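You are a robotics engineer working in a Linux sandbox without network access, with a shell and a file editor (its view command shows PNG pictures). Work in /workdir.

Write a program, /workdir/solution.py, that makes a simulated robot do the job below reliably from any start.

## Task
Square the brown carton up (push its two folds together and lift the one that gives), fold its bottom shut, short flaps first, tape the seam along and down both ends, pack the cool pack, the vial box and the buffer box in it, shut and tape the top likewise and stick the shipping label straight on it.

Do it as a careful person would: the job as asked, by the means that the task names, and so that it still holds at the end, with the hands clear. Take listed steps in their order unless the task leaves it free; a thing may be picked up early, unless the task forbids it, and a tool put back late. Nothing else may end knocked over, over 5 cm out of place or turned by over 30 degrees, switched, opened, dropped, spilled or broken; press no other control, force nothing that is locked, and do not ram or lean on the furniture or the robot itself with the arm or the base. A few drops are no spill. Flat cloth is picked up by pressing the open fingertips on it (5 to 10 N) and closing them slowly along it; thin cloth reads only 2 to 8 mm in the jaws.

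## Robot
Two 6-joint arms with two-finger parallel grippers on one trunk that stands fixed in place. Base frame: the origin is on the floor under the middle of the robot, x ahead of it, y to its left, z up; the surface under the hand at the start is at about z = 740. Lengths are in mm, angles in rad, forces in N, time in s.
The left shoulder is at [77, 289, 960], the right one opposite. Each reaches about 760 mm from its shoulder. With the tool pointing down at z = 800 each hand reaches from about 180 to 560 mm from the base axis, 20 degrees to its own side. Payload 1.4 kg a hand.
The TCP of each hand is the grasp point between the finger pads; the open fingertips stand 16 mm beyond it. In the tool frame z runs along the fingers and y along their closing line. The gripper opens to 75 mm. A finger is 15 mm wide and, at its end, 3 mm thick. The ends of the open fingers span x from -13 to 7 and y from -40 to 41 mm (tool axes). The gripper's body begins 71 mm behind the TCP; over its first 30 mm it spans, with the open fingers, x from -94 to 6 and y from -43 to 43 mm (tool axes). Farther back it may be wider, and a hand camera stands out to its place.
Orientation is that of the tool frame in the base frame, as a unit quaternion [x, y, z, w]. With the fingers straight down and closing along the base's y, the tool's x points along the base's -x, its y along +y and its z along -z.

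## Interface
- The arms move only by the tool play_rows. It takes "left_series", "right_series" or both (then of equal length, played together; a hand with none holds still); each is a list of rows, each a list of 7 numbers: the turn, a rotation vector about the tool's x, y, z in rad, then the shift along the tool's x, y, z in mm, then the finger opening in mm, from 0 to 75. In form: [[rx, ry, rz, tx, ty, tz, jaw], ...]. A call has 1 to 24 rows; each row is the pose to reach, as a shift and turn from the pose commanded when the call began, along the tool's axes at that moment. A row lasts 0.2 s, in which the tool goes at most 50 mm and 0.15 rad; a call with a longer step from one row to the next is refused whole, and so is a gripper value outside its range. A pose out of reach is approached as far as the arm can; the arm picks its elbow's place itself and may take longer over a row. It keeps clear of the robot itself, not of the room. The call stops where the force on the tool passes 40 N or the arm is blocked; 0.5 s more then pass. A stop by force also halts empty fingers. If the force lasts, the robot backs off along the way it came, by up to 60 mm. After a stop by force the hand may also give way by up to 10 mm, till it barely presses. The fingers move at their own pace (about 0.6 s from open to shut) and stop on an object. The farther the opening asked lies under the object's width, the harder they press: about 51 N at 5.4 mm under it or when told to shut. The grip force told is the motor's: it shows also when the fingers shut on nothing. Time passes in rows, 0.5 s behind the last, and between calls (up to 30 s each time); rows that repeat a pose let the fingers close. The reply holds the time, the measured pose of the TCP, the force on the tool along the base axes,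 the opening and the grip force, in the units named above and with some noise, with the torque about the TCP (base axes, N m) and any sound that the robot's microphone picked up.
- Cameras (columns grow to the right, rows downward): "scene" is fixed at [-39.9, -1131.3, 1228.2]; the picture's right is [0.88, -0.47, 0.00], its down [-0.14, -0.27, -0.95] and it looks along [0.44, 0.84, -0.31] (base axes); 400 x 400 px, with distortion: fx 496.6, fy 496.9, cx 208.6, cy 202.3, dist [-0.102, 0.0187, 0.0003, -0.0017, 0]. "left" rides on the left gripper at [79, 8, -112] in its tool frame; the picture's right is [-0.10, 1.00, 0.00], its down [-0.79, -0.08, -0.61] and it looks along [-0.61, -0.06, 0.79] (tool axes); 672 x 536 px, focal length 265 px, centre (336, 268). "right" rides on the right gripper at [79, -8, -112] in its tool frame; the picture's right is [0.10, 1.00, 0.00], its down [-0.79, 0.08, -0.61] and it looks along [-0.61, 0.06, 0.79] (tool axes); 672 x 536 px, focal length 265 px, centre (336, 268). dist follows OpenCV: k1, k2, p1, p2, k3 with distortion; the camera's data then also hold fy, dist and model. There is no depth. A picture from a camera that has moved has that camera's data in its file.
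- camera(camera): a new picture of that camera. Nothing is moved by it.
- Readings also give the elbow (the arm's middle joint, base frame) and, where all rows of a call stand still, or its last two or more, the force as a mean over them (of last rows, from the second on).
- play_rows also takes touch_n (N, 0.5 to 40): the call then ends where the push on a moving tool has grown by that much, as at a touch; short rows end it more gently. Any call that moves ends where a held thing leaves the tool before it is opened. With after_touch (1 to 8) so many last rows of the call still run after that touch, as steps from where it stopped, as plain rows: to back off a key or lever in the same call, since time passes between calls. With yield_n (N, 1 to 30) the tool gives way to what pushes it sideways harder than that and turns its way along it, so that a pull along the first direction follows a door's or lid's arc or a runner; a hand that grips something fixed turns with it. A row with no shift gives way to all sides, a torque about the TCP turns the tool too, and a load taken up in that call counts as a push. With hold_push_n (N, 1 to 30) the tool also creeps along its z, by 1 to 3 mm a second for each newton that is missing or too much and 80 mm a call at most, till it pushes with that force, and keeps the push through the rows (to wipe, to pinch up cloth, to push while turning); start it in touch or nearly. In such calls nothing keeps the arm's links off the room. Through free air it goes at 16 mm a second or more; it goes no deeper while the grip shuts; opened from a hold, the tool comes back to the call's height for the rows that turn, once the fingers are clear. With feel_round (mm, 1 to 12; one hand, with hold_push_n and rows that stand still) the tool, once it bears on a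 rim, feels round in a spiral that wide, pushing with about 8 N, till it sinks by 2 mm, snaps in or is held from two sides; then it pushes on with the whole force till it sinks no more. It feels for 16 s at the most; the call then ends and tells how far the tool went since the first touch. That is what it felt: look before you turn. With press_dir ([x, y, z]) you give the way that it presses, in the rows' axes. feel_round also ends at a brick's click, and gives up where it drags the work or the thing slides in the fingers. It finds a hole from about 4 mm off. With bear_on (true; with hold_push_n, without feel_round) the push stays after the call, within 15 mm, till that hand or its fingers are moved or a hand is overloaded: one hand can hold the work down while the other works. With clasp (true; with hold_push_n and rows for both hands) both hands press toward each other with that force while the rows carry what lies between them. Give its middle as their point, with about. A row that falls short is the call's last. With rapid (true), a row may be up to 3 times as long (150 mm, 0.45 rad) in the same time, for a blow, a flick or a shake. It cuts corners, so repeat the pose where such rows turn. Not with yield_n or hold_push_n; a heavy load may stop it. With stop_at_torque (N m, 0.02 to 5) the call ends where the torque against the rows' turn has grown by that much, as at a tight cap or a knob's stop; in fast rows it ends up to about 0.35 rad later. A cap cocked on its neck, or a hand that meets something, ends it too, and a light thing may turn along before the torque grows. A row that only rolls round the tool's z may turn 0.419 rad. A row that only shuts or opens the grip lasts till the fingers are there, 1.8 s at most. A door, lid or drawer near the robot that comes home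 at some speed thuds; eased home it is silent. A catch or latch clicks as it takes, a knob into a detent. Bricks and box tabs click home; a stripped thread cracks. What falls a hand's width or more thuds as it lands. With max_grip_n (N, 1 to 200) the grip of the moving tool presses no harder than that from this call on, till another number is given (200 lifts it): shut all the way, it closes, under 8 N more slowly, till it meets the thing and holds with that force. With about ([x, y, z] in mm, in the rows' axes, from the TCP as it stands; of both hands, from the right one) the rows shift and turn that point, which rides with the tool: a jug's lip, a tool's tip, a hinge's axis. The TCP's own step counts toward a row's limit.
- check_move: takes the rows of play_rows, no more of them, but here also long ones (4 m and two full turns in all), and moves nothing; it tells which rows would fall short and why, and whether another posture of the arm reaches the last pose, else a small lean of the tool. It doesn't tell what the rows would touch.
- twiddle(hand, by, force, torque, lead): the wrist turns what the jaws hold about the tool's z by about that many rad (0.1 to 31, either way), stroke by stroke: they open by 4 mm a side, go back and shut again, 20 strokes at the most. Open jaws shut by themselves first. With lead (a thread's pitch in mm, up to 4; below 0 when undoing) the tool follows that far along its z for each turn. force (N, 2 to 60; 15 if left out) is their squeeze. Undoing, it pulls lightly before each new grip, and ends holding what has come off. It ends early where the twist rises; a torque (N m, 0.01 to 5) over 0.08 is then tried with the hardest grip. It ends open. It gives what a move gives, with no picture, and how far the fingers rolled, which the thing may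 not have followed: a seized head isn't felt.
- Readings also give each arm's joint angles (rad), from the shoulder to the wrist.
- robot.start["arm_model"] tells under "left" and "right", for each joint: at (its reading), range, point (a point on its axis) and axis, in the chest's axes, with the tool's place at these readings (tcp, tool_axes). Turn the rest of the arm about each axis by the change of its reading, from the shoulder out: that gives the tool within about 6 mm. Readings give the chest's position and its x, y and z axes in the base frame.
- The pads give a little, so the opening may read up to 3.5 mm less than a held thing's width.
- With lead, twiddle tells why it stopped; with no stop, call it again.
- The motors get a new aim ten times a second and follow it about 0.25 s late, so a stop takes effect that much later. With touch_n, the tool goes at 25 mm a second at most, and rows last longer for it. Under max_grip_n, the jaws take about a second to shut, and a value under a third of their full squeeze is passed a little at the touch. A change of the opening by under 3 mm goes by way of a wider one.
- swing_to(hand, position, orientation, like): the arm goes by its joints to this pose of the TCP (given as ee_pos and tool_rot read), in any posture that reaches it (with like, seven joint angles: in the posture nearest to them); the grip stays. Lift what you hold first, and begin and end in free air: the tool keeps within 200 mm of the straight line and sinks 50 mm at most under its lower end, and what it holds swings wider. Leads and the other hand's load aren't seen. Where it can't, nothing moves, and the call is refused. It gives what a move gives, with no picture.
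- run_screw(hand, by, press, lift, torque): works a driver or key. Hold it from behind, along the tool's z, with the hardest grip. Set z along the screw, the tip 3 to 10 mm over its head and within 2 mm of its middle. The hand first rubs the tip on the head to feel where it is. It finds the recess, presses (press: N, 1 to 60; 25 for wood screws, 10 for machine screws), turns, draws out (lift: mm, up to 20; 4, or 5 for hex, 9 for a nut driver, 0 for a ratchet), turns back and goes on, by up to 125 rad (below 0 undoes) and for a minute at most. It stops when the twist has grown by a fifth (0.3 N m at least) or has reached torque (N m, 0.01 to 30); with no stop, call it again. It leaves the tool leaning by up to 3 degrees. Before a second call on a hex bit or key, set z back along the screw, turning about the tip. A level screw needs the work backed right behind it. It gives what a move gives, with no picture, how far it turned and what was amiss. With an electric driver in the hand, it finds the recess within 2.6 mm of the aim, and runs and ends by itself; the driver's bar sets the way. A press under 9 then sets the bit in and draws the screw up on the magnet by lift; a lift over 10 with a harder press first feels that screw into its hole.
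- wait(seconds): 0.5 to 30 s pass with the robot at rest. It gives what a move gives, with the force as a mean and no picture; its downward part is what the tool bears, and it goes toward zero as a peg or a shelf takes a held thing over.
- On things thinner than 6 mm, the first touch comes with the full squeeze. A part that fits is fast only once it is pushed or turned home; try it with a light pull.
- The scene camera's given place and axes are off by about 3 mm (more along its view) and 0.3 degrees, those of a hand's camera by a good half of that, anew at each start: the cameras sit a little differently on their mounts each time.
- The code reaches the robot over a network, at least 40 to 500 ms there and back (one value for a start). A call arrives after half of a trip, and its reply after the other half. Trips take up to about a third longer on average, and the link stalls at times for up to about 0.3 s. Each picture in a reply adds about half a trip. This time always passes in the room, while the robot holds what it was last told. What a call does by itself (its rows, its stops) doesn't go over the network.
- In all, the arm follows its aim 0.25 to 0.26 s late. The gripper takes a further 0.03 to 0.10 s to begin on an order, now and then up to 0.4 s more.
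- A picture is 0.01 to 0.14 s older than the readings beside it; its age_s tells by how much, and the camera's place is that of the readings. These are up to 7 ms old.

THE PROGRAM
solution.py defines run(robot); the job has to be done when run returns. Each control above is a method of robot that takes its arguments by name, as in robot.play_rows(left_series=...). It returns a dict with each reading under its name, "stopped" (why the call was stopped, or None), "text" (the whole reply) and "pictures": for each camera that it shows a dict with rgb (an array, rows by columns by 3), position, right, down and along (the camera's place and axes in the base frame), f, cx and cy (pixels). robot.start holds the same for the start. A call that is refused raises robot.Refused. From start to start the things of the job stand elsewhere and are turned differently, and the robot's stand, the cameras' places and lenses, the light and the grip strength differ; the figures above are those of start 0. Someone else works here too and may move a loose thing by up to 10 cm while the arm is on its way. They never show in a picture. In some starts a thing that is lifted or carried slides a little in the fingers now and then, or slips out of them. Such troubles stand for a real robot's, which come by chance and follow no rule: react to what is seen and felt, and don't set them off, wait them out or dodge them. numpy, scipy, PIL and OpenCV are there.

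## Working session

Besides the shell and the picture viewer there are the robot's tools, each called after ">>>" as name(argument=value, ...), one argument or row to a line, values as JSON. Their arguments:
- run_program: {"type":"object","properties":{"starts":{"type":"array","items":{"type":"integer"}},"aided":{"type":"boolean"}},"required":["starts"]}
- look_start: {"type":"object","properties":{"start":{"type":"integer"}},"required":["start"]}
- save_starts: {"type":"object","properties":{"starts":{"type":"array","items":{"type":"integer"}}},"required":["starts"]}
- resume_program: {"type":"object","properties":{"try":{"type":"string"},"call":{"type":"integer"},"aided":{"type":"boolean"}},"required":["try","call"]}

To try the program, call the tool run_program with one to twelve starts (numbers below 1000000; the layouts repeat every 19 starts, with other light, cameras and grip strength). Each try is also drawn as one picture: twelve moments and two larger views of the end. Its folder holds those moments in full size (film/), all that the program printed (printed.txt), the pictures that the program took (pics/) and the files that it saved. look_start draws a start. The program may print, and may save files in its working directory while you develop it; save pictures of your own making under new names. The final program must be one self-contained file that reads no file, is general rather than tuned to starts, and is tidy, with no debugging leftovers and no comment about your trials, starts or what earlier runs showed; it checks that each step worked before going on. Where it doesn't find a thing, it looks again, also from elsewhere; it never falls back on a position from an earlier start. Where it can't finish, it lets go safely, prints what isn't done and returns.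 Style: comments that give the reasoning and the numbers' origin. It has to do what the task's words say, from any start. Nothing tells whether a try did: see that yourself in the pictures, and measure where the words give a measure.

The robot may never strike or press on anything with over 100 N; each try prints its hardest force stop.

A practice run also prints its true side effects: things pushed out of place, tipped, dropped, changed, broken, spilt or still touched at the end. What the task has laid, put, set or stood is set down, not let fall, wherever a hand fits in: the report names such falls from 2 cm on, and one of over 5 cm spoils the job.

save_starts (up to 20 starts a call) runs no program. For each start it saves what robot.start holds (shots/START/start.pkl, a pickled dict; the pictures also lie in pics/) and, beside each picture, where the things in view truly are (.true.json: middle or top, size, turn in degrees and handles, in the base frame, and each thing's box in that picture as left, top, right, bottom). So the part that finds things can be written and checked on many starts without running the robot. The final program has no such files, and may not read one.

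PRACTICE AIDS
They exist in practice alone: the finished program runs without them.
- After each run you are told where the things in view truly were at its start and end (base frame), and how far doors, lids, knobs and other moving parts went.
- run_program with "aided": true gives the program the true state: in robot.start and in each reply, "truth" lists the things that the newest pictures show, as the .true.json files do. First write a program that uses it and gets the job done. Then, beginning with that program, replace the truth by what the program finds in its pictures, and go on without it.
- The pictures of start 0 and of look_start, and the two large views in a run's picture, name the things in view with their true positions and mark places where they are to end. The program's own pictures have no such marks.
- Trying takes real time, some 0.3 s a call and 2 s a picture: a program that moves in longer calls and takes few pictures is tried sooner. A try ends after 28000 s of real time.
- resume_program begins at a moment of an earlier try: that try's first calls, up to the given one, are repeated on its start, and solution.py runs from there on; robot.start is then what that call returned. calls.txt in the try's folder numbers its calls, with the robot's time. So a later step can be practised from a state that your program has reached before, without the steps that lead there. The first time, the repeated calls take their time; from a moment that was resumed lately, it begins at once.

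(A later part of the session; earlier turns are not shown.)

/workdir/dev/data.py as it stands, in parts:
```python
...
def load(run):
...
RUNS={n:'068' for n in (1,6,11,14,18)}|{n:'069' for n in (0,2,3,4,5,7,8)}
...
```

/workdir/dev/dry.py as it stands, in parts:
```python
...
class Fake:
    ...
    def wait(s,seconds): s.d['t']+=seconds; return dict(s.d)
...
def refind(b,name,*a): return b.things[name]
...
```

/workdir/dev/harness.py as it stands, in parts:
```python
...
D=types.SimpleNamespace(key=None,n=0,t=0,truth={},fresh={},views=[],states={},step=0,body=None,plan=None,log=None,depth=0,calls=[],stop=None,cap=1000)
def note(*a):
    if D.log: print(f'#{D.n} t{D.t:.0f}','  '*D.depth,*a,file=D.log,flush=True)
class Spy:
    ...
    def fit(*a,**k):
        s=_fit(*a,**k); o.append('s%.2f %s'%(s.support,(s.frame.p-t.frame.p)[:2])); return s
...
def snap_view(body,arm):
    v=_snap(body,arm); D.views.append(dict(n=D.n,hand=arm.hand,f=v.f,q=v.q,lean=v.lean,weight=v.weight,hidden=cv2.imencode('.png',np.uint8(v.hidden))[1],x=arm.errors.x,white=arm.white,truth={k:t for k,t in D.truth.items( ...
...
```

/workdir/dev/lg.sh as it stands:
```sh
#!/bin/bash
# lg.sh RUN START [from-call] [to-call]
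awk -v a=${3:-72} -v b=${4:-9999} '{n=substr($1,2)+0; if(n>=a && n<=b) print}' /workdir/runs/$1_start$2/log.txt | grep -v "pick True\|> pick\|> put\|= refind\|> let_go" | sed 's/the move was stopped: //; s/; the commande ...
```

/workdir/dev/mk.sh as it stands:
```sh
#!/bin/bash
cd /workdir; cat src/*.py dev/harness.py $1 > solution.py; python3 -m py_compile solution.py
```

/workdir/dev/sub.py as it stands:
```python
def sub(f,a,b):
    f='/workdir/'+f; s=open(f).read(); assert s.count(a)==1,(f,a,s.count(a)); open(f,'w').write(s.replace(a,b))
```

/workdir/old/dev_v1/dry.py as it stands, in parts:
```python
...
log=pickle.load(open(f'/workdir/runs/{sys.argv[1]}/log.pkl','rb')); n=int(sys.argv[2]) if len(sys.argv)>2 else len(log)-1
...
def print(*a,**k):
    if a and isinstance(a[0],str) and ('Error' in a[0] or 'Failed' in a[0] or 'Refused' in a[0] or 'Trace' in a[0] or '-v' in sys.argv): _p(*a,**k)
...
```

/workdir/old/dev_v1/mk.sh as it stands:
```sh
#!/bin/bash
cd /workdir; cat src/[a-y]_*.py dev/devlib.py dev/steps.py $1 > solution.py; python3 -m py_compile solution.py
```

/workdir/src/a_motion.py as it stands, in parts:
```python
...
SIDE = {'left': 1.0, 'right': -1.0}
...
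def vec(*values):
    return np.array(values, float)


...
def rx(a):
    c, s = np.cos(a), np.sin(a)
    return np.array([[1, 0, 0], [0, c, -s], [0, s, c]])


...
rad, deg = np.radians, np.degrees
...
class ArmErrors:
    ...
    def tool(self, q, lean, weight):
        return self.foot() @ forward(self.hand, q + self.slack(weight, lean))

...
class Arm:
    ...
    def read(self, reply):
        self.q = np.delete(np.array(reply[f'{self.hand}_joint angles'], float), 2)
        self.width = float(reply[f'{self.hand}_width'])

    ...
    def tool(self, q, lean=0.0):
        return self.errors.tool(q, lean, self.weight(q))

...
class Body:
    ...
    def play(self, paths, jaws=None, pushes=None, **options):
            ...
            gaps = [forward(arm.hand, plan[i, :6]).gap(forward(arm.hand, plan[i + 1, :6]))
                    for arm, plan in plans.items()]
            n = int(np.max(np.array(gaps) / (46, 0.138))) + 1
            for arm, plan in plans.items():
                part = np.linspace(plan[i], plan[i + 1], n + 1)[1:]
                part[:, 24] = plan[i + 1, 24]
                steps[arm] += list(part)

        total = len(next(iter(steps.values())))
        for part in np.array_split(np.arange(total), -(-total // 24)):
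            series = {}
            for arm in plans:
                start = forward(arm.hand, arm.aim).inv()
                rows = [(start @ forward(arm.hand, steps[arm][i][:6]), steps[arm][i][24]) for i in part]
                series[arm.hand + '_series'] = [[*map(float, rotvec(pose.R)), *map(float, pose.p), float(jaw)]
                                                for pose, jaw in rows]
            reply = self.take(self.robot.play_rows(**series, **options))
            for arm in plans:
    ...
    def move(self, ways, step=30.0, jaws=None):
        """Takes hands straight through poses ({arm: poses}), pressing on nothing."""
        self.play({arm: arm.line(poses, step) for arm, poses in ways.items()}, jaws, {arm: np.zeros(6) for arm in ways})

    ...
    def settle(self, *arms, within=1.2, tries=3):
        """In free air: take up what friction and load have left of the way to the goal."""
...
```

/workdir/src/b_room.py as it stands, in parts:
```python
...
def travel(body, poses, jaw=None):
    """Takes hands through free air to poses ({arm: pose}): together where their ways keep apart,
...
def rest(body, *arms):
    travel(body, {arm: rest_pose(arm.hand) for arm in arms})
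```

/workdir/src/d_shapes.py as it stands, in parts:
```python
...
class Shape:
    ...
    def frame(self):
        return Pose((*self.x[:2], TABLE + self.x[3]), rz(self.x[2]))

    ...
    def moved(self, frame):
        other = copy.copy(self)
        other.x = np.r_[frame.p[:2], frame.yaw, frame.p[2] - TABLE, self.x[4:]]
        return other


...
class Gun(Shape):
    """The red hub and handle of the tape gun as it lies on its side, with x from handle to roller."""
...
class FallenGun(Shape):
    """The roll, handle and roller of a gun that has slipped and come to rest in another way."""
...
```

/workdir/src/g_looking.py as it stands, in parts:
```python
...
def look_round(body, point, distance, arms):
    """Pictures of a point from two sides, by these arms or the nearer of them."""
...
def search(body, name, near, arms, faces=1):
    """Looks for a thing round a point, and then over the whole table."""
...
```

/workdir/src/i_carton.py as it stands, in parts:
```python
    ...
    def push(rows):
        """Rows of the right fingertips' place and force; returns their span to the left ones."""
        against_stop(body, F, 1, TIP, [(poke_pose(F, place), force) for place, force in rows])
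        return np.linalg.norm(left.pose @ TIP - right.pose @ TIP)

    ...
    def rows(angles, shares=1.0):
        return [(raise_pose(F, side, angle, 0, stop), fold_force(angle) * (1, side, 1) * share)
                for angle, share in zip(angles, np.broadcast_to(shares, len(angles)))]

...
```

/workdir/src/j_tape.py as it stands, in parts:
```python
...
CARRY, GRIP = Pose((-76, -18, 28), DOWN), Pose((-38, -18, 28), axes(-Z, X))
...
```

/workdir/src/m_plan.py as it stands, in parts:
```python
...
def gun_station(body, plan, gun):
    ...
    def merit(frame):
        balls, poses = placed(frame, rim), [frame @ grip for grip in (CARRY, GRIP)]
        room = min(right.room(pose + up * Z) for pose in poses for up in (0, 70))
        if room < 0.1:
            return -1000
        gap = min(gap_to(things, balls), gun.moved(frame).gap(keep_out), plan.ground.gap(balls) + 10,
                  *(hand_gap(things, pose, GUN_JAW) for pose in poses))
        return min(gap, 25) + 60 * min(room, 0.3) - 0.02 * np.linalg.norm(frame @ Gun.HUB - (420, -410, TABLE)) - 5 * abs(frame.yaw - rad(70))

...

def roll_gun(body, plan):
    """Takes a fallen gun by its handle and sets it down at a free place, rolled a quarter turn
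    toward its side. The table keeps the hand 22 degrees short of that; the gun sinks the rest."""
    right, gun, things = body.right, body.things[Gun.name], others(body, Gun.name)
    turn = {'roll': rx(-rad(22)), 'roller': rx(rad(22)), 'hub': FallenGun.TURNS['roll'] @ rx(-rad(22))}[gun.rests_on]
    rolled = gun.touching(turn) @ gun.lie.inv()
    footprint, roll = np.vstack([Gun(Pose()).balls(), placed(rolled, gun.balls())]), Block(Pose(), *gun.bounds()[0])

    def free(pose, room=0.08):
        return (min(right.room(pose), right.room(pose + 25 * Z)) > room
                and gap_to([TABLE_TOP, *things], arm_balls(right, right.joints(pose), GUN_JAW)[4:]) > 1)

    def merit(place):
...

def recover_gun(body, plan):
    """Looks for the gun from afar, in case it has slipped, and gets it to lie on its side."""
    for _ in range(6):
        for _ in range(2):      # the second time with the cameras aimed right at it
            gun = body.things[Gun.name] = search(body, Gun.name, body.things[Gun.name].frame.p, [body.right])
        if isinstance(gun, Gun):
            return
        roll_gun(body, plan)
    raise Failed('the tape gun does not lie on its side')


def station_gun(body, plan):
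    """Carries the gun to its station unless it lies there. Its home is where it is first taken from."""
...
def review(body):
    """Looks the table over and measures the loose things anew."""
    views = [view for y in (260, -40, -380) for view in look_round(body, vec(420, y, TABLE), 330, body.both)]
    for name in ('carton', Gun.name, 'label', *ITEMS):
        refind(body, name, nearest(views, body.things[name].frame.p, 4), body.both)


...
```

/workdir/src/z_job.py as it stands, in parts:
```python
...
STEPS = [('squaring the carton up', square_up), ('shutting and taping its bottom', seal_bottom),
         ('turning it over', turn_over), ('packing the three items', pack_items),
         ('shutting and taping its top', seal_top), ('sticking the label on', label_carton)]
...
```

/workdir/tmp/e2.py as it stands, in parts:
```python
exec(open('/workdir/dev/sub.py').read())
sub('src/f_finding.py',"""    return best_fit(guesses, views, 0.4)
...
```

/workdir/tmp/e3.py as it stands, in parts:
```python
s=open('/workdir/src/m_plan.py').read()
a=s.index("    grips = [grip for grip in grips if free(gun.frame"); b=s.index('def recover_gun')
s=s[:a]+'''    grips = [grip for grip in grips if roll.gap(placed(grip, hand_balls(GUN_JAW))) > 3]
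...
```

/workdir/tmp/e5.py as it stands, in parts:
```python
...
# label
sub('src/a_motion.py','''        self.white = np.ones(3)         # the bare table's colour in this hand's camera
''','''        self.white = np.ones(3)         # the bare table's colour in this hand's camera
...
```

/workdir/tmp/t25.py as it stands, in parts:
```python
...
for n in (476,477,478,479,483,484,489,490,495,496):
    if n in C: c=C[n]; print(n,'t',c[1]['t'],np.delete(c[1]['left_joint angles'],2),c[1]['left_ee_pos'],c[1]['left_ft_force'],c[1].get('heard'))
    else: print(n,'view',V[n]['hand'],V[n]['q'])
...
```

View /workdir/tmp/m.png

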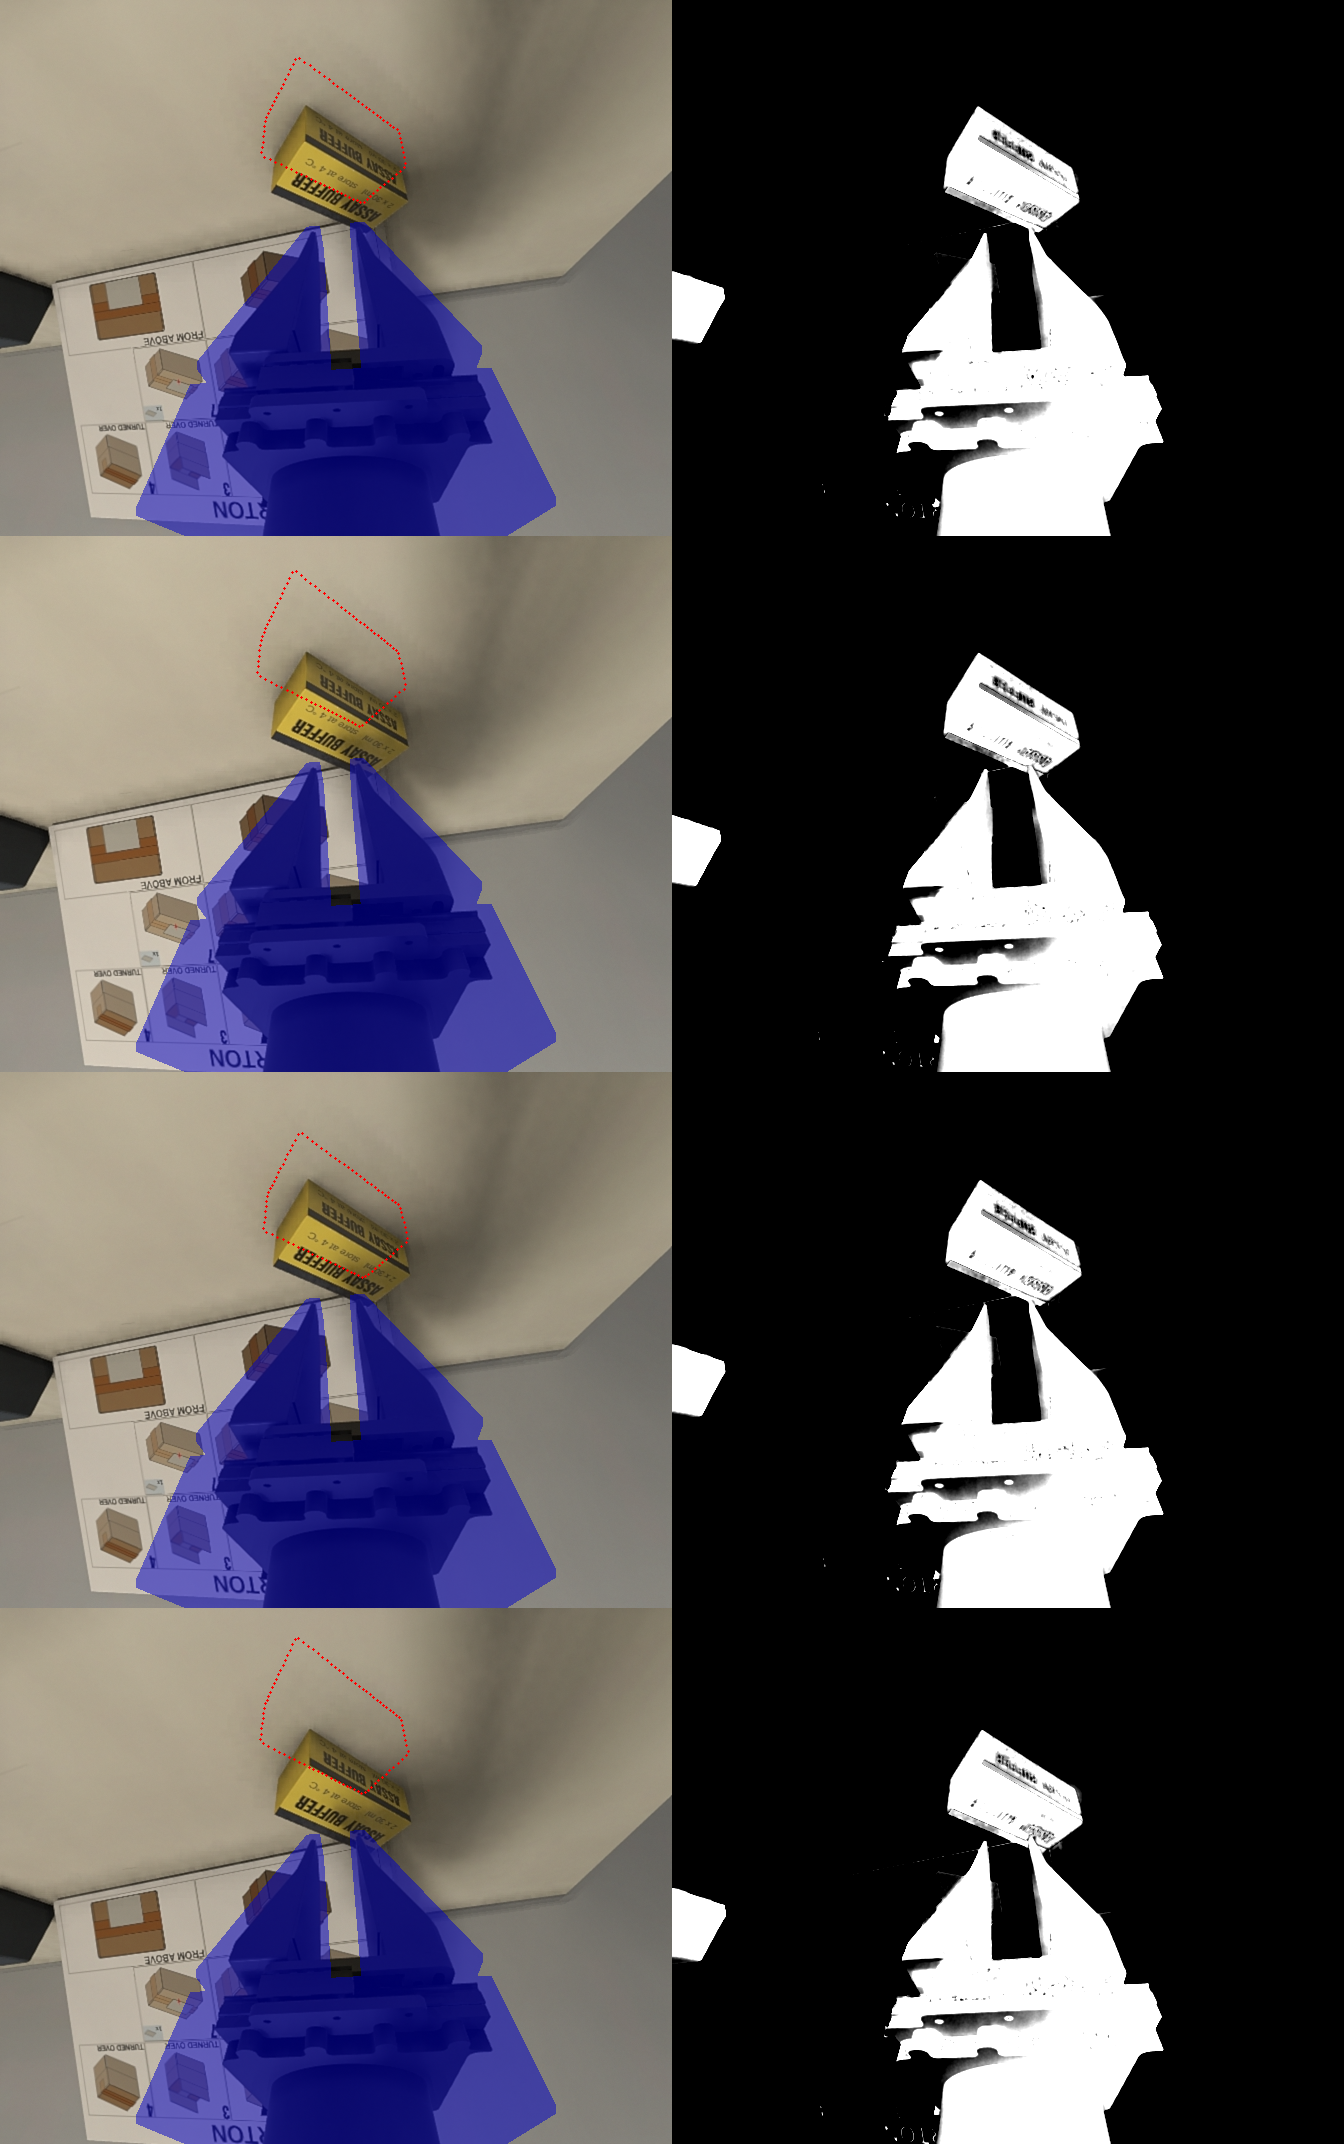

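```bash
cd /workdir && grep -A2 '> haul' runs/07[4-6]_*/log.txt | grep -v '^--' | grep -v start5 | cut -c1-170 | head -30; cat > tmp/t26.py <<'EOF'
exec(open('/workdir/dev/rv.py').read())
np.set_printoptions(precision=3,suppress=True)
for d in sorted(glob.glob('/workdir/runs/07[4-6]_*')):
    try: C=pickle.load(open(d+'/calls.pkl','rb'))
    except Exception: continue
    last={}
    for n,r,g in C:
        for h in SIDE:
            q=np.delete(r[h+'_joint angles'],2); goal,push=g[h]
            if q[2]<0.66 and np.abs(q-last.get(h,0)).max()>0.003: print(d[-11:],n,h,q[1:4],r[h+'_ft_force'],'push' if push.any() else '')
            last[h]=q
EOF
python3 tmp/t26.py | awk '{k=$1; c[k]++; if(c[k]<=12) print}' | head -90
```

```text
runs/074_start11/log.txt:#70 t125  > haul   buffer box
runs/074_start11/log.txt-#72 t156    confirm buffer box s0.53 [ 6.1 -1.5] -0.9° ||  err [3.4 1.4] -0.5°
runs/074_start11/log.txt-#82 t171    = refind buffer box (from 82) [ 498.6 -107.2] 69.8° s0.96 | err [2.6 1.8] -0.2°
runs/074_start11/log.txt:#161 t304  > haul   vial box
runs/074_start11/log.txt-#163 t307    confirm vial box s0.68 [10.  -2.3] -0.3° ||  err [2.4 2.8] 0.1°
runs/074_start11/log.txt-#173 t323    = refind vial box (from 173) [278.2 206.7] 76.3° s0.51 | err [14.2 -0.3] -0.7°
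runs/075_start10/log.txt:#471 t1081  > haul   buffer box
runs/075_start10/log.txt-#473 t1087    confirm buffer box s0.93 [ 0.1 -0.1] 0.1° ||  err [3. 5.] -0.1°
runs/075_start10/log.txt-#483 t1105    = refind buffer box (from 483) [529.2 311.2] 32.2° s0.99 | err [2.2 5.2] -0.8°
runs/075_start16/log.txt:#431 t886  > haul   buffer box
runs/075_start16/log.txt-#433 t891    confirm buffer box s0.75 [-0.6  0.3] -0.4° ||  err [3.8 1.9] 0.1°
runs/075_start16/log.txt-#443 t908    = refind buffer box (from 443) [543.5 278.3] 134.4° s1.00 | err [3.5 2.3] -0.6°
runs/075_start3/log.txt:#691 t1379  > haul   buffer box
runs/075_start3/log.txt-#693 t1384    confirm buffer box s0.85 [0.3 0.1] 0.2° ||  err [ 1.1 -1.3] 0.2°
runs/075_start3/log.txt-#703 t1402    = refind buffer box (from 703) [587.2 206.1] 85.9° s0.96 | err [ 0.2 -2.9] -0.1°
runs/076_start17/log.txt:#88 t193  > haul   cool pack
runs/076_start17/log.txt-#88 t193  = haul False
runs/076_start17/log.txt-#88 t193  > drag  [378. -85. 740.]@0
runs/076_start17/log.txt:#103 t225  > haul   cool pack
runs/076_start17/log.txt-#103 t225  = haul False
runs/076_start17/log.txt-#103 t225  > drag  [378. -85. 740.]@0
runs/076_start17/log.txt:#158 t320  > haul   cool pack
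runs/076_start17/log.txt-#158 t320  = haul False
runs/076_start17/log.txt-#158 t320  > review 
runs/076_start17/log.txt:#176 t362  > haul   cool pack
runs/076_start17/log.txt-#176 t362  = haul False
runs/076_start17/log.txt-#176 t362  > push_folds_together  [377. -15. 740.]@1
runs/076_start17/log.txt:#423 t908  > haul   cool pack
runs/076_start17/log.txt-#423 t908  = haul False
runs/076_start17/log.txt-#423 t908  FAILED the cool pack cannot be taken pack:2299 < pack_items:2699
074_start11 71 right [1.105 0.628 1.274] [-11.6, -6.3, -1.2] 
074_start11 85 right [1.168 0.651 1.361] [2.4, 0.2, -0.2] 
074_start11 86 right [1.21  0.572 1.395] [-10.2, -5.7, -1.0] 
074_start11 87 right [1.18  0.627 1.363] [7.5, 2.6, -1.7] 
074_start11 88 right [1.189 0.578 1.395] [4.9, 2.9, 1.7] 
075_start10 472 left [1.107 0.641 1.122] [-15.0, 0.3, -0.7] 
075_start10 487 left [1.168 0.649 1.363] [-10.1, -0.1, 0.1] 
075_start10 488 left [1.206 0.599 1.391] [-8.9, -0.9, 0.6] 
075_start10 489 left [1.197 0.613 1.384] [6.8, 0.6, -0.5] 
075_start10 490 left [1.178 0.63  1.374] [6.1, 0.8, -0.8] 
075_start12 130 left [1.14  0.588 1.435] [-1.3, 0.2, 0.1] 
075_start12 592 left [1.147 0.597 1.426] [-4.5, 0.0, -1.4] 
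075_start12 847 left [1.068 0.618 1.159] [-5.3, 3.9, -1.0] 
075_start12 854 left [1.084 0.585 1.175] [-10.7, 7.2, -2.7] 
075_start15 90 left [1.082 0.6   1.368] [0.4, 0.1, 0.5] 
075_start15 92 left [1.222 0.543 1.379] [-11.4, 5.6, -0.8] 
075_start15 93 left [1.222 0.501 1.384] [8.6, -2.6, -0.1] 
075_start15 94 left [1.213 0.597 1.354] [5.6, -2.3, -0.5] 
075_start15 95 left [1.216 0.545 1.384] [-4.6, 2.9, 0.3] 
075_start15 100 left [1.082 0.616 1.37 ] [1.6, -0.8, -1.1] 
075_start15 101 left [1.079 0.616 1.372] [2.4, -1.0, -1.3] 
075_start16 447 left [1.272 0.466 1.461] [-9.6, 1.5, -0.9] 
075_start16 448 left [1.311 0.38  1.494] [3.5, -0.2, 1.1] 
075_start16 449 left [1.293 0.414 1.478] [-2.5, 0.6, -0.9] 
075_start16 450 left [1.304 0.396 1.484] [0.7, 0.7, 0.0] 
075_start16 451 left [1.302 0.606 1.292] [-11.8, 2.0, 0.0] 
075_start16 452 left [1.299 0.597 1.279] [-2.1, 0.5, -2.3] 
075_start16 453 left [1.285 0.609 1.269] [6.3, -1.3, -1.1] 
075_start16 454 left [1.281 0.614 1.271] [-3.8, 0.4, 0.6] 
075_start16 455 left [1.285 0.529 1.361] [-4.1, 1.4, -2.4] 
/075_start3 562 right [0.836 0.618 1.438] [-6.5, -3.3, -2.2] 
/075_start3 563 right [0.733 0.623 1.398] [2.9, 1.4, -0.6] 
/075_start3 705 left [1.147 0.497 1.396] [-10.9, 1.3, -1.6] 
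/075_start3 711 left [1.344 0.476 1.267] [-11.3, 0.0, -1.2] 
/075_start3 712 left [1.349 0.461 1.29 ] [9.2, -1.6, -0.1] 
/075_start3 713 left [1.346 0.497 1.269] [10.7, -1.6, -0.8] 
/075_start3 714 left [1.319 0.546 1.243] [-4.9, 0.7, -0.4] 
/075_start3 715 left [1.321 0.449 1.325] [-6.9, 1.2, -0.9] 
/075_start3 716 left [1.131 0.609 1.279] [4.9, -1.3, 0.6] 
/076_start0 166 left [1.175 0.59  1.424] [-12.9, 1.5, -2.6] 
/076_start0 322 left [1.012 0.656 1.255] [-3.5, 2.7, 0.7] 
/076_start0 443 left [1.182 0.602 1.41 ] [10.7, -1.2, -1.1] 
/076_start1 409 right [0.892 0.602 1.203] [2.5, 2.1, 0.5] 
/076_start1 436 right [0.883 0.607 1.197] [4.1, 2.7, 4.1] 
/076_start1 463 right [0.881 0.614 1.194] [-3.3, -4.6, -0.5] 
076_start15 92 left [1.031 0.654 1.435] [-12.9, 0.6, -2.4] 
076_start15 93 left [1.084 0.602 1.374] [-4.3, 2.1, -0.3] 
076_start15 95 left [1.213 0.559 1.368] [-11.5, 5.2, 0.4] 
076_start15 96 left [1.22  0.539 1.372] [-7.1, 3.6, -0.4] 
076_start15 97 left [1.222 0.522 1.386] [0.0, -0.1, -2.0] 
076_start15 98 left [1.213 0.55  1.367] [6.6, -2.9, 0.0] 
076_start17 151 left [1.152 0.585 1.381] [-3.8, 0.2, -1.7] 
076_start18 71 left [1.075 0.613 1.424] [-3.9, 2.2, 0.6] 
076_start18 73 left [1.215 0.555 1.422] [-1.5, -0.2, -0.4] 
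076_start18 74 left [1.25  0.496 1.44 ] [-9.8, 4.2, 0.1] 
076_start18 75 left [1.223 0.562 1.393] [10.9, -5.5, -1.3] 
076_start18 76 left [1.229 0.555 1.41 ] [1.1, -0.2, -0.3] 
076_start18 79 left [1.08  0.632 1.412] [5.5, -2.2, -0.6] 
076_start18 80 left [1.084 0.627 1.424] [-6.3, 3.2, -3.0] 
076_start18 103 left [1.134 0.564 1.234] [-6.2, 2.3, 0.0] 
076_start18 115 left [1.086 0.6   1.431] [-0.1, -0.9, 0.0] 
076_start18 117 left [1.229 0.524 1.44 ] [-13.7, 3.9, 0.1] 
076_start18 118 left [1.262 0.471 1.452] [-2.0, -0.2, 0.0] 
076_start18 119 left [1.255 0.485 1.435] [2.1, -2.1, -0.6] 
/076_start4 74 left [1.199 0.641 1.072] [-8.1, 3.0, -0.3] 
/076_start4 75 left [1.199 0.639 1.068] [1.1, -0.9, -0.5] 
/076_start4 76 left [1.201 0.644 1.07 ] [-5.2, 1.7, -0.9] 
/076_start4 83 left [1.096 0.585 1.407] [-10.5, 3.3, -2.0] 
/076_start4 85 left [1.218 0.529 1.4  ] [7.5, -4.1, 0.9] 
/076_start4 86 left [1.246 0.51  1.414] [-11.7, 4.7, 0.2] 
/076_start4 87 left [1.246 0.515 1.407] [6.3, -2.6, -0.4] 
/076_start4 88 left [1.225 0.55  1.389] [4.7, -2.4, -1.4] 
/076_start4 91 left [1.26  0.653 1.236] [-5.0, 1.9, 1.2] 
/076_start4 94 left [1.206 0.632 1.292] [-4.2, 1.1, -2.9] 
/076_start5 477 left [1.173 0.531 0.915] [-13.9, 2.7, -2.1] 
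/076_start5 483 left [1.185 0.475 0.929] [-11.1, 2.6, -1.4] 
/076_start5 489 left [1.18  0.529 0.922] [-6.6, 0.2, -1.2] 
/076_start5 495 left [1.199 0.469 0.939] [-10.5, 1.3, -1.4] 
/076_start5 501 left [1.171 0.51  0.925] [-10.0, 1.9, 0.6] 
/076_start5 507 left [1.189 0.464 0.939] [-2.1, -0.6, 0.2] 
/076_start8 389 left [1.337 0.361 1.504] [6.0, 1.2, -0.9] 
/076_start8 390 left [1.278 0.468 1.435] [-1.6, -0.6, -1.6] 
/076_start8 391 left [1.295 0.389 1.475] [3.4, -0.2, 0.6] 
/076_start8 392 left [1.278 0.457 1.452] [-3.4, -1.2, 0.2] 
/076_start8 394 left [1.271 0.634 1.265] [-6.5, -0.8, 1.7] 
/076_start8 395 left [1.316 0.592 1.286] [-7.1, -0.9, 1.1] 
/076_start8 396 left [1.319 0.588 1.281] [4.7, -1.0, -1.1] 
/076_start8 398 left [1.309 0.546 1.344] [-1.5, 0.2, -3.9] 
```

```bash
cd /workdir && cat > tmp/x1.py <<'EOF'

def exp(body, plan, again):
    arm=body.left; item=body.things['buffer box']; np.set_printoptions(precision=3)
    def shot(tag):
        v=snap_view(body,arm); s=fit(item.moved(item.frame),[v],(60,40,24,16,10,6,4,3)); note(tag,v.q,'s%.2f'%s.support,(s.frame.p-item.frame.p)[:2])
    q=vec(0.177,1.196,0.476,0.953,1.602,-0.017)
    for k in range(2):
        rest(body,arm); travel(body,{arm:arm.tool(q)},22); shot('fast')
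        for w in (0.5,1,2): body.wait(w); shot('wait')
        body.settle(arm); shot('settled')
        body.move({arm:[arm.tool(q)+(-30,0,0)]},10); shot('back30')
        body.move({arm:[arm.tool(q)+(-60,0,0)]},10); shot('back60')
        body.move({arm:[arm.tool(q)]},10); shot('slow')
        q=q+vec(0,0.0,0.0,0.15,0,0)
    raise SystemExit
STEPS[:]=[('exp',exp)]
def custom(body, plan):
    recover_gun(body, plan); station_gun(body, plan)
    refind(body, Gun.name, look_round(body, body.things[Gun.name].frame.p, 300, [body.right]), [body.right])
EOF
dev/mk.sh tmp/x1.py; python3 - <<'EOF'
exec(open('/workdir/dev/rv.py').read())
S=[pickle.loads(s)['n'] for s in pickle.load(open('/workdir/runs/076_start1/states.pkl','rb')).values()]; print([n for n in S if 300<n<345])
EOF
sed -n 322,336p runs/076_start1/calls.txt
```

```text
[303, 325, 330]
322 721.7 s play_rows
323 724.8 s play_rows
324 725.9 s swing_to
325 727.0 s swing_to
326 728.6 s play_rows
327 730.2 s play_rows
328 731.9 s play_rows
329 733.8 s play_rows
330 738.0 s play_rows
331 744.1 s play_rows
332 744.5 s camera
333 745.1 s camera
334 749.8 s play_rows
335 750.2 s camera
336 754.6 s play_rows
```

>>> run_program(
  starts=[5],
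  aided=true,
)

```text
start 5: the program ran to its end; ended at 192 s after 105 calls; force stops 0; side effects: none; picture: runs/077_start5/film.png
truly, at the start (base frame, mm): brown carton middle [450.0, -10.0, 742.0], turned -88.0 degrees; cool pack middle [457.0, 330.0, 752.0], turned -12.0 degrees; brown carton inside top [405.0, -12.0, 818.0], turned -88.0 degrees; vial box middle [437.0, 212.0, 760.0], turned -17.0 degrees; buffer box middle [648.0, 206.0, 758.0], turned -141.0 degrees; shipping label middle [650.0, -275.0, 815.0], turned -90.0 degrees; brown carton back bottom flap middle [367.0, -163.0, 751.0], turned to 0.0 degrees (shut 90.0, open 0.0); brown carton front bottom flap middle [361.0, -14.0, 742.0], turned to 0.0 degrees (shut 90.0, open 0.0); brown carton left bottom flap middle [364.0, 22.0, 748.0], turned to 0.0 degrees (shut 90.0, open 0.0); brown carton right bottom flap middle [372.0, -198.0, 744.0], turned to -0.0 degrees (shut 90.0, open 0.0); brown carton left wall middle [449.0, 25.0, 748.0], turned to 2.0 degrees (shut 90.0, open 0.0); brown carton back wall middle [455.0, -160.0, 751.0], turned to 178.0 degrees (shut 90.0, open 0.0); brown carton right wall middle [457.0, -195.0, 744.0], turned to 2.0 degrees (shut 90.0, open 0.0); brown carton left top flap middle [534.0, 28.0, 748.0], turned to 0.0 degrees (shut 90.0, open 0.0); brown carton back top flap middle [544.0, -157.0, 751.0], turned to 0.0 degrees (shut 90.0, open 0.0); brown carton front top flap middle [539.0, -7.0, 742.0], turned to 0.0 degrees (shut 90.0, open 0.0)
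truly, at the end (base frame, mm): brown carton middle [450.0, -10.0, 742.0], turned -88.0 degrees; cool pack middle [457.0, 330.0, 752.0], turned -12.0 degrees; brown carton inside top [405.0, -12.0, 818.0], turned -88.0 degrees; vial box middle [437.0, 212.0, 760.0], turned -17.0 degrees; buffer box middle [648.0, 206.0, 758.0], turned -141.0 degrees; shipping label middle [650.0, -275.0, 815.0], turned -90.0 degrees; brown carton left top flap middle [534.0, 28.0, 748.0], turned to 0.0 degrees (shut 90.0, open 0.0); brown carton front top flap middle [539.0, -7.0, 742.0], turned to 0.0 degrees (shut 90.0, open 0.0); brown carton left wall middle [449.0, 25.0, 748.0], turned to 2.0 degrees (shut 90.0, open 0.0); leaflet middle [809.0, 20.0, 873.0], turned -90.0 degrees; brown carton left bottom flap middle [364.0, 22.0, 748.0], turned to 0.0 degrees (shut 90.0, open 0.0); red tape gun middle [489.0, -401.0, 769.0], turned 10.0 degrees; brown carton front bottom flap middle [361.0, -14.0, 742.0], turned to 0.0 degrees (shut 90.0, open 0.0); brown carton right bottom flap middle [372.0, -198.0, 744.0], turned to -0.0 degrees (shut 90.0, open 0.0); brown carton back bottom flap middle [367.0, -163.0, 751.0], turned to 0.0 degrees (shut 90.0, open 0.0); brown carton back top flap middle [544.0, -157.0, 751.0], turned to 0.0 degrees (shut 90.0, open 0.0)
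truly, parts that move: brown carton back bottom flap turns from 90 (shut) to 0 (open) degrees: 0 at the start, 0 to 0 on the way, 0 at the end; brown carton front bottom flap turns from 90 (shut) to 0 (open) degrees: 0 at the start, 0 to 0 on the way, 0 at the end; brown carton left bottom flap turns from 90 (shut) to 0 (open) degrees: 0 at the start, 0 to 0 on the way, 0 at the end; brown carton right bottom flap turns from 90 (shut) to 0 (open) degrees: -0 at the start, -0 to -0 on the way, -0 at the end; brown carton left wall turns from 90 (shut) to 0 (open) degrees: 2 at the start, 2 to 2 on the way, 2 at the end; brown carton back wall turns from 90 (shut) to 0 (open) degrees: 178 at the start, 178 to 178 on the way, 178 at the end; brown carton right wall turns from 90 (shut) to 0 (open) degrees: 2 at the start, 2 to 2 on the way, 2 at the end; brown carton left top flap turns from 90 (shut) to 0 (open) degrees: 0 at the start, 0 to 0 on the way, 0 at the end
dev stop
```

```bash
cd /workdir && W=200 dev/lg.sh 077 5 70 110 | tail -20; python3 - <<'EOF'
exec(open('/workdir/dev/rv.py').read())
np.set_printoptions(precision=1,suppress=True)
for d in ('076_start5','077_start5'):
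    V=pickle.load(open(f'/workdir/runs/{d}/views.pkl','rb')); x=[v for v in V if v['hand']=='left'][-1]['x']; print(x[:12]); print(x[12:].reshape(4,6))
np.set_printoptions(precision=2,suppress=True)
for v in [v for v in V if v['hand']=='left'][:18]: print(v['q'],v['weight'])
EOF
```

```text
#70 t123 vial box [438.2 208.1] 162.6° s0.58 | err [ 1.2 -3.9] -0.4°
#70 t123 buffer box [649.3 201.3] 38.7° s0.91 | err [ 1.3 -4.7] -0.3°
#70 t123 STEP exp
#73 t157 fast [ 0.178 1.176 0.512 0.906 1.601 -0.021] s0.53 [35.161 -9.267]
#75 t159 wait [ 0.179 1.184 0.496 0.924 1.601 -0.021] s1.00 [ 7.291 -1.381]
#77 t161 wait [ 0.179 1.185 0.494 0.925 1.601 -0.021] s1.00 [ 7.241 -1.392]
#79 t164 wait [ 0.179 1.184 0.496 0.924 1.601 -0.021] s0.98 [ 7.248 -1.295]
#83 t167 settled [ 0.179 1.172 0.499 0.933 1.605 -0.022] s1.00 [ 7.637 -1.21 ]
#85 t168 back30 [ 0.188 0.949 0.969 0.722 1.609 -0.009] s0.43 [-42.763 10.075]
#87 t170 back60 [0.2 0.79 1.249 0.592 1.615 0.002] s0.89 [ 0.953 -0.543]
#89 t172 slow [ 0.18 1.173 0.502 0.923 1.601 -0.017] s0.54 [ 40.779 -11.453]
#92 t180 fast [ 0.18 1.187 0.502 1.084 1.598 -0.016] s0.60 [40.86 -8.948]
#94 t181 wait [ 0.181 1.19 0.491 1.091 1.598 -0.016] s0.98 [ 7.54 -1.268]
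#96 t183 wait [ 0.181 1.189 0.493 1.09 1.598 -0.016] s0.98 [ 7.423 -1.137]
#98 t186 wait [ 0.181 1.189 0.491 1.09 1.598 -0.016] s1.00 [ 7.556 -1.187]
#99 t186 settled [ 0.181 1.189 0.492 1.09 1.598 -0.016] s0.91 [ 7.522 -1.168]
#101 t188 back30 [ 0.189 0.964 0.942 0.895 1.606 -0.005] s0.46 [-48.159 11.448]
#103 t190 back60 [0.199 0.802 1.231 0.755 1.61 0.005] s0.94 [0.49 0.123]
#105 t192 slow [ 0.18 1.179 0.491 1.081 1.601 -0.015] s0.51 [ 45.632 -10.754]
#105 t192 end real 266 cpu 49 rss 293
[ -2.1   1.    0.2   0.3  -0.4  -2.4   4.9 -12.6   0.8  14.5   2.2  -2.8]
[[ -0.8  -2.5   0.6  51.4 -34.2  26.7]
 [  0.    0.9   1.1   3.1   5.5  -0.4]
 [ -2.6  -0.9   0.2  -0.3   0.   -0.7]
 [  0.   -0.1   0.    2.9   3.1   1.6]]
[ -2.    0.1   0.1   0.6  -0.3  -1.8   5.3 -12.8   0.7  14.4   2.5  -2.7]
[[ -0.7   0.3  -1.9  54.7 -34.6  27. ]
 [  0.    0.7   0.9   3.9   5.2  -0.3]
 [ -2.7  -0.2   0.8  -0.1  -0.5  -0.3]
 [  0.    0.   -0.1   2.    3.3   1.6]]
[-0.57  0.48  1.71  1.15  0.86 -0.46] [ 0.    8.1   4.36 -0.35  0.42 -0.02]
[-0.26 -0.09  2.09  0.77  1.32 -1.28] [0.   4.88 5.64 0.65 0.13 0.01]
[ 0.31  0.44  1.33  1.06  1.17 -1.78] [0.   9.08 5.61 0.54 0.23 0.01]
[ 0.93  0.09  2.08  0.6   1.61 -1.58] [ 0.    6.11  5.42  0.66 -0.05  0.01]
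[ 0.12  0.05  2.32  0.47  2.3  -0.61] [ 0.    5.17  4.77  0.47 -0.44  0.02]
[ 0.61  0.44  1.66  1.12  2.35 -0.32] [ 0.    8.18  4.73 -0.14 -0.48  0.02]
[ 1.13  0.08  2.08  0.53  2.13 -0.07] [ 0.    6.13  5.5   0.73 -0.32  0.01]
[0.45 0.47 1.35 1.11 1.27 0.25] [ 0.    9.11  5.42  0.34  0.2  -0.01]
[-0.24 -0.3   1.97  1.11  1.78  0.51] [ 0.    3.24  5.63  0.61 -0.12 -0.  ]
[-0.73  0.42  1.76  0.97  1.13  0.84] [ 0.    8.03  4.67 -0.05  0.31 -0.01]
[-0.31 -0.31  2.36  0.81  0.66  0.6 ] [ 0.    2.85  5.34  0.41  0.52 -0.02]
[0.38 0.07 2.24 0.13 1.49 1.03] [ 0.    6.18  5.62  1.16  0.06 -0.02]
[-0.1  -0.31  2.21  0.89  1.32  1.69] [ 0.    3.19  5.66  0.61  0.18 -0.01]
[0.95 0.27 1.57 0.97 1.96 1.48] [ 0.    7.81  5.63  0.56 -0.22 -0.01]
[ 1.22  0.94  0.91  1.31  2.23 -0.02] [ 0.   11.6   5.02 -0.05 -0.42  0.02]
[ 0.04 -0.36  2.49  0.26  1.03 -0.5 ] [ 0.    3.09  5.94  1.14  0.25 -0.  ]
[ 0.18  1.18  0.51  0.91  1.6  -0.02] [ 0.   13.48  5.95  0.91 -0.02  0.  ]
[ 0.18  1.18  0.5   0.92  1.6  -0.02] [ 0.   13.48  5.93  0.9  -0.02  0.  ]
```

```bash
cd /workdir && cat > tmp/e4.py <<'EOF'
exec(open('/workdir/dev/sub.py').read())
sub('src/a_motion.py',"""        total = len(next(iter(steps.values())))
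""","""        # Near the stretched elbow the hand takes half a second longer to come to rest.
        if any(row[2] < 0.8 for rows in steps.values() for row in rows[-4:]):
            steps = {arm: rows + rows[-1:] * 3 for arm, rows in steps.items()}

        total = len(next(iter(steps.values())))
""")
EOF
python3 tmp/e4.py; cat > tmp/x1.py <<'EOF'

import inspect
def exp(body, plan, again):
    if again: return recover_gun(body, plan)
    src=open('/workdir/src/m_plan.py').read(); src=src[src.index('def roll_gun'):src.index('def recover_gun')]
    a=src.index('    turn = {'); b=src.index('\n',a)
    src=src[:a]+"    turn = {'side': FallenGun.TURNS['roll'] @ rx(rad(22)), 'roll': rx(-rad(158))}[gun.rests_on]"+src[b:]
    exec(src.replace('def roll_gun','def upset').replace('(CARRY, GRIP)','grips'),globals())
    plan.home=body.things[Gun.name].frame
    FallenGun.TURNS['side']=np.eye(3); g=FallenGun(plan.home,'side'); g.width=22; del FallenGun.TURNS['side']
    body.things[Gun.name]=g
    for _ in range(4):
        upset(body,plan)
        for _ in range(2): g=body.things[Gun.name]=search(body,Gun.name,body.things[Gun.name].frame.p,[body.right])
        if isinstance(g,Gun):
            FallenGun.TURNS['side']=np.eye(3); body.things[Gun.name]=g=FallenGun(g.frame,'side'); g.width=22; del FallenGun.TURNS['side']
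        if g.rests_on not in('side','roll'): break
    recover_gun(body, plan); station_gun(body, plan); plan.station=None
    review(body)
_run2=run
def run(robot):
    if np.abs(vec(*robot.start['left_ee_pos'])-EXP_AT).max()<0.6: STEPS.insert(0,('exp',exp)); D.cap=1100
    _run2(robot)
EOF
python3 - <<'EOF' >> tmp/x1.py
exec(open('/workdir/dev/data.py').read())
P={n:pickle.load(open(f'/workdir/runs/{RUNS[n]}_start{n}/log.pkl','rb'))[0]['left_ee_pos'] for n in RUNS}
print('EXP_AT=vec%s'%(tuple(P[1]),)); print('#',P)
EOF
tail -2 tmp/x1.py; dev/mk.sh; nproc; (for l in "14 5" "6 11"; do OUT=tmp/o_${l// /}.png timeout 500 python3 dev/dry.py $l & done; wait)
```

```text
EXP_AT=vec(265.4, 463.1, 954.6)
# {1: [265.4, 463.1, 954.6], 6: [269.6, 40.0, 998.9], 11: [304.9, 128.0, 956.4], 14: [265.3, 289.4, 977.5], 18: [269.4, 457.0, 998.6], 0: [315.1, 114.5, 955.5], 2: [278.1, 279.2, 1028.1], 3: [304.6, 135.2, 1000.0], 4: [301.4, 144.0, 1022.1], 5: [328.6, 221.1, 956.0], 7: [290.4, 266.4, 981.1], 8: [368.6, 283.3, 955.9]}
2
14 6 The carton is packed, taped and labelled.
   sim 1329 calls 557 cpu 86 [388.   0. 740.]
11 Trouble: the right arm does not reach [ 386. -171.  885.]
The carton is packed, taped and labelled.
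   sim 1279 calls 540 cpu 92 [368.  20. 740.]
5 The carton is packed, taped and labelled.
   sim 1309 calls 551 cpu 96 [388.   0. 740.]
The carton is packed, taped and labelled.
   sim 1296 calls 541 cpu 92 [388.   0. 740.]
```

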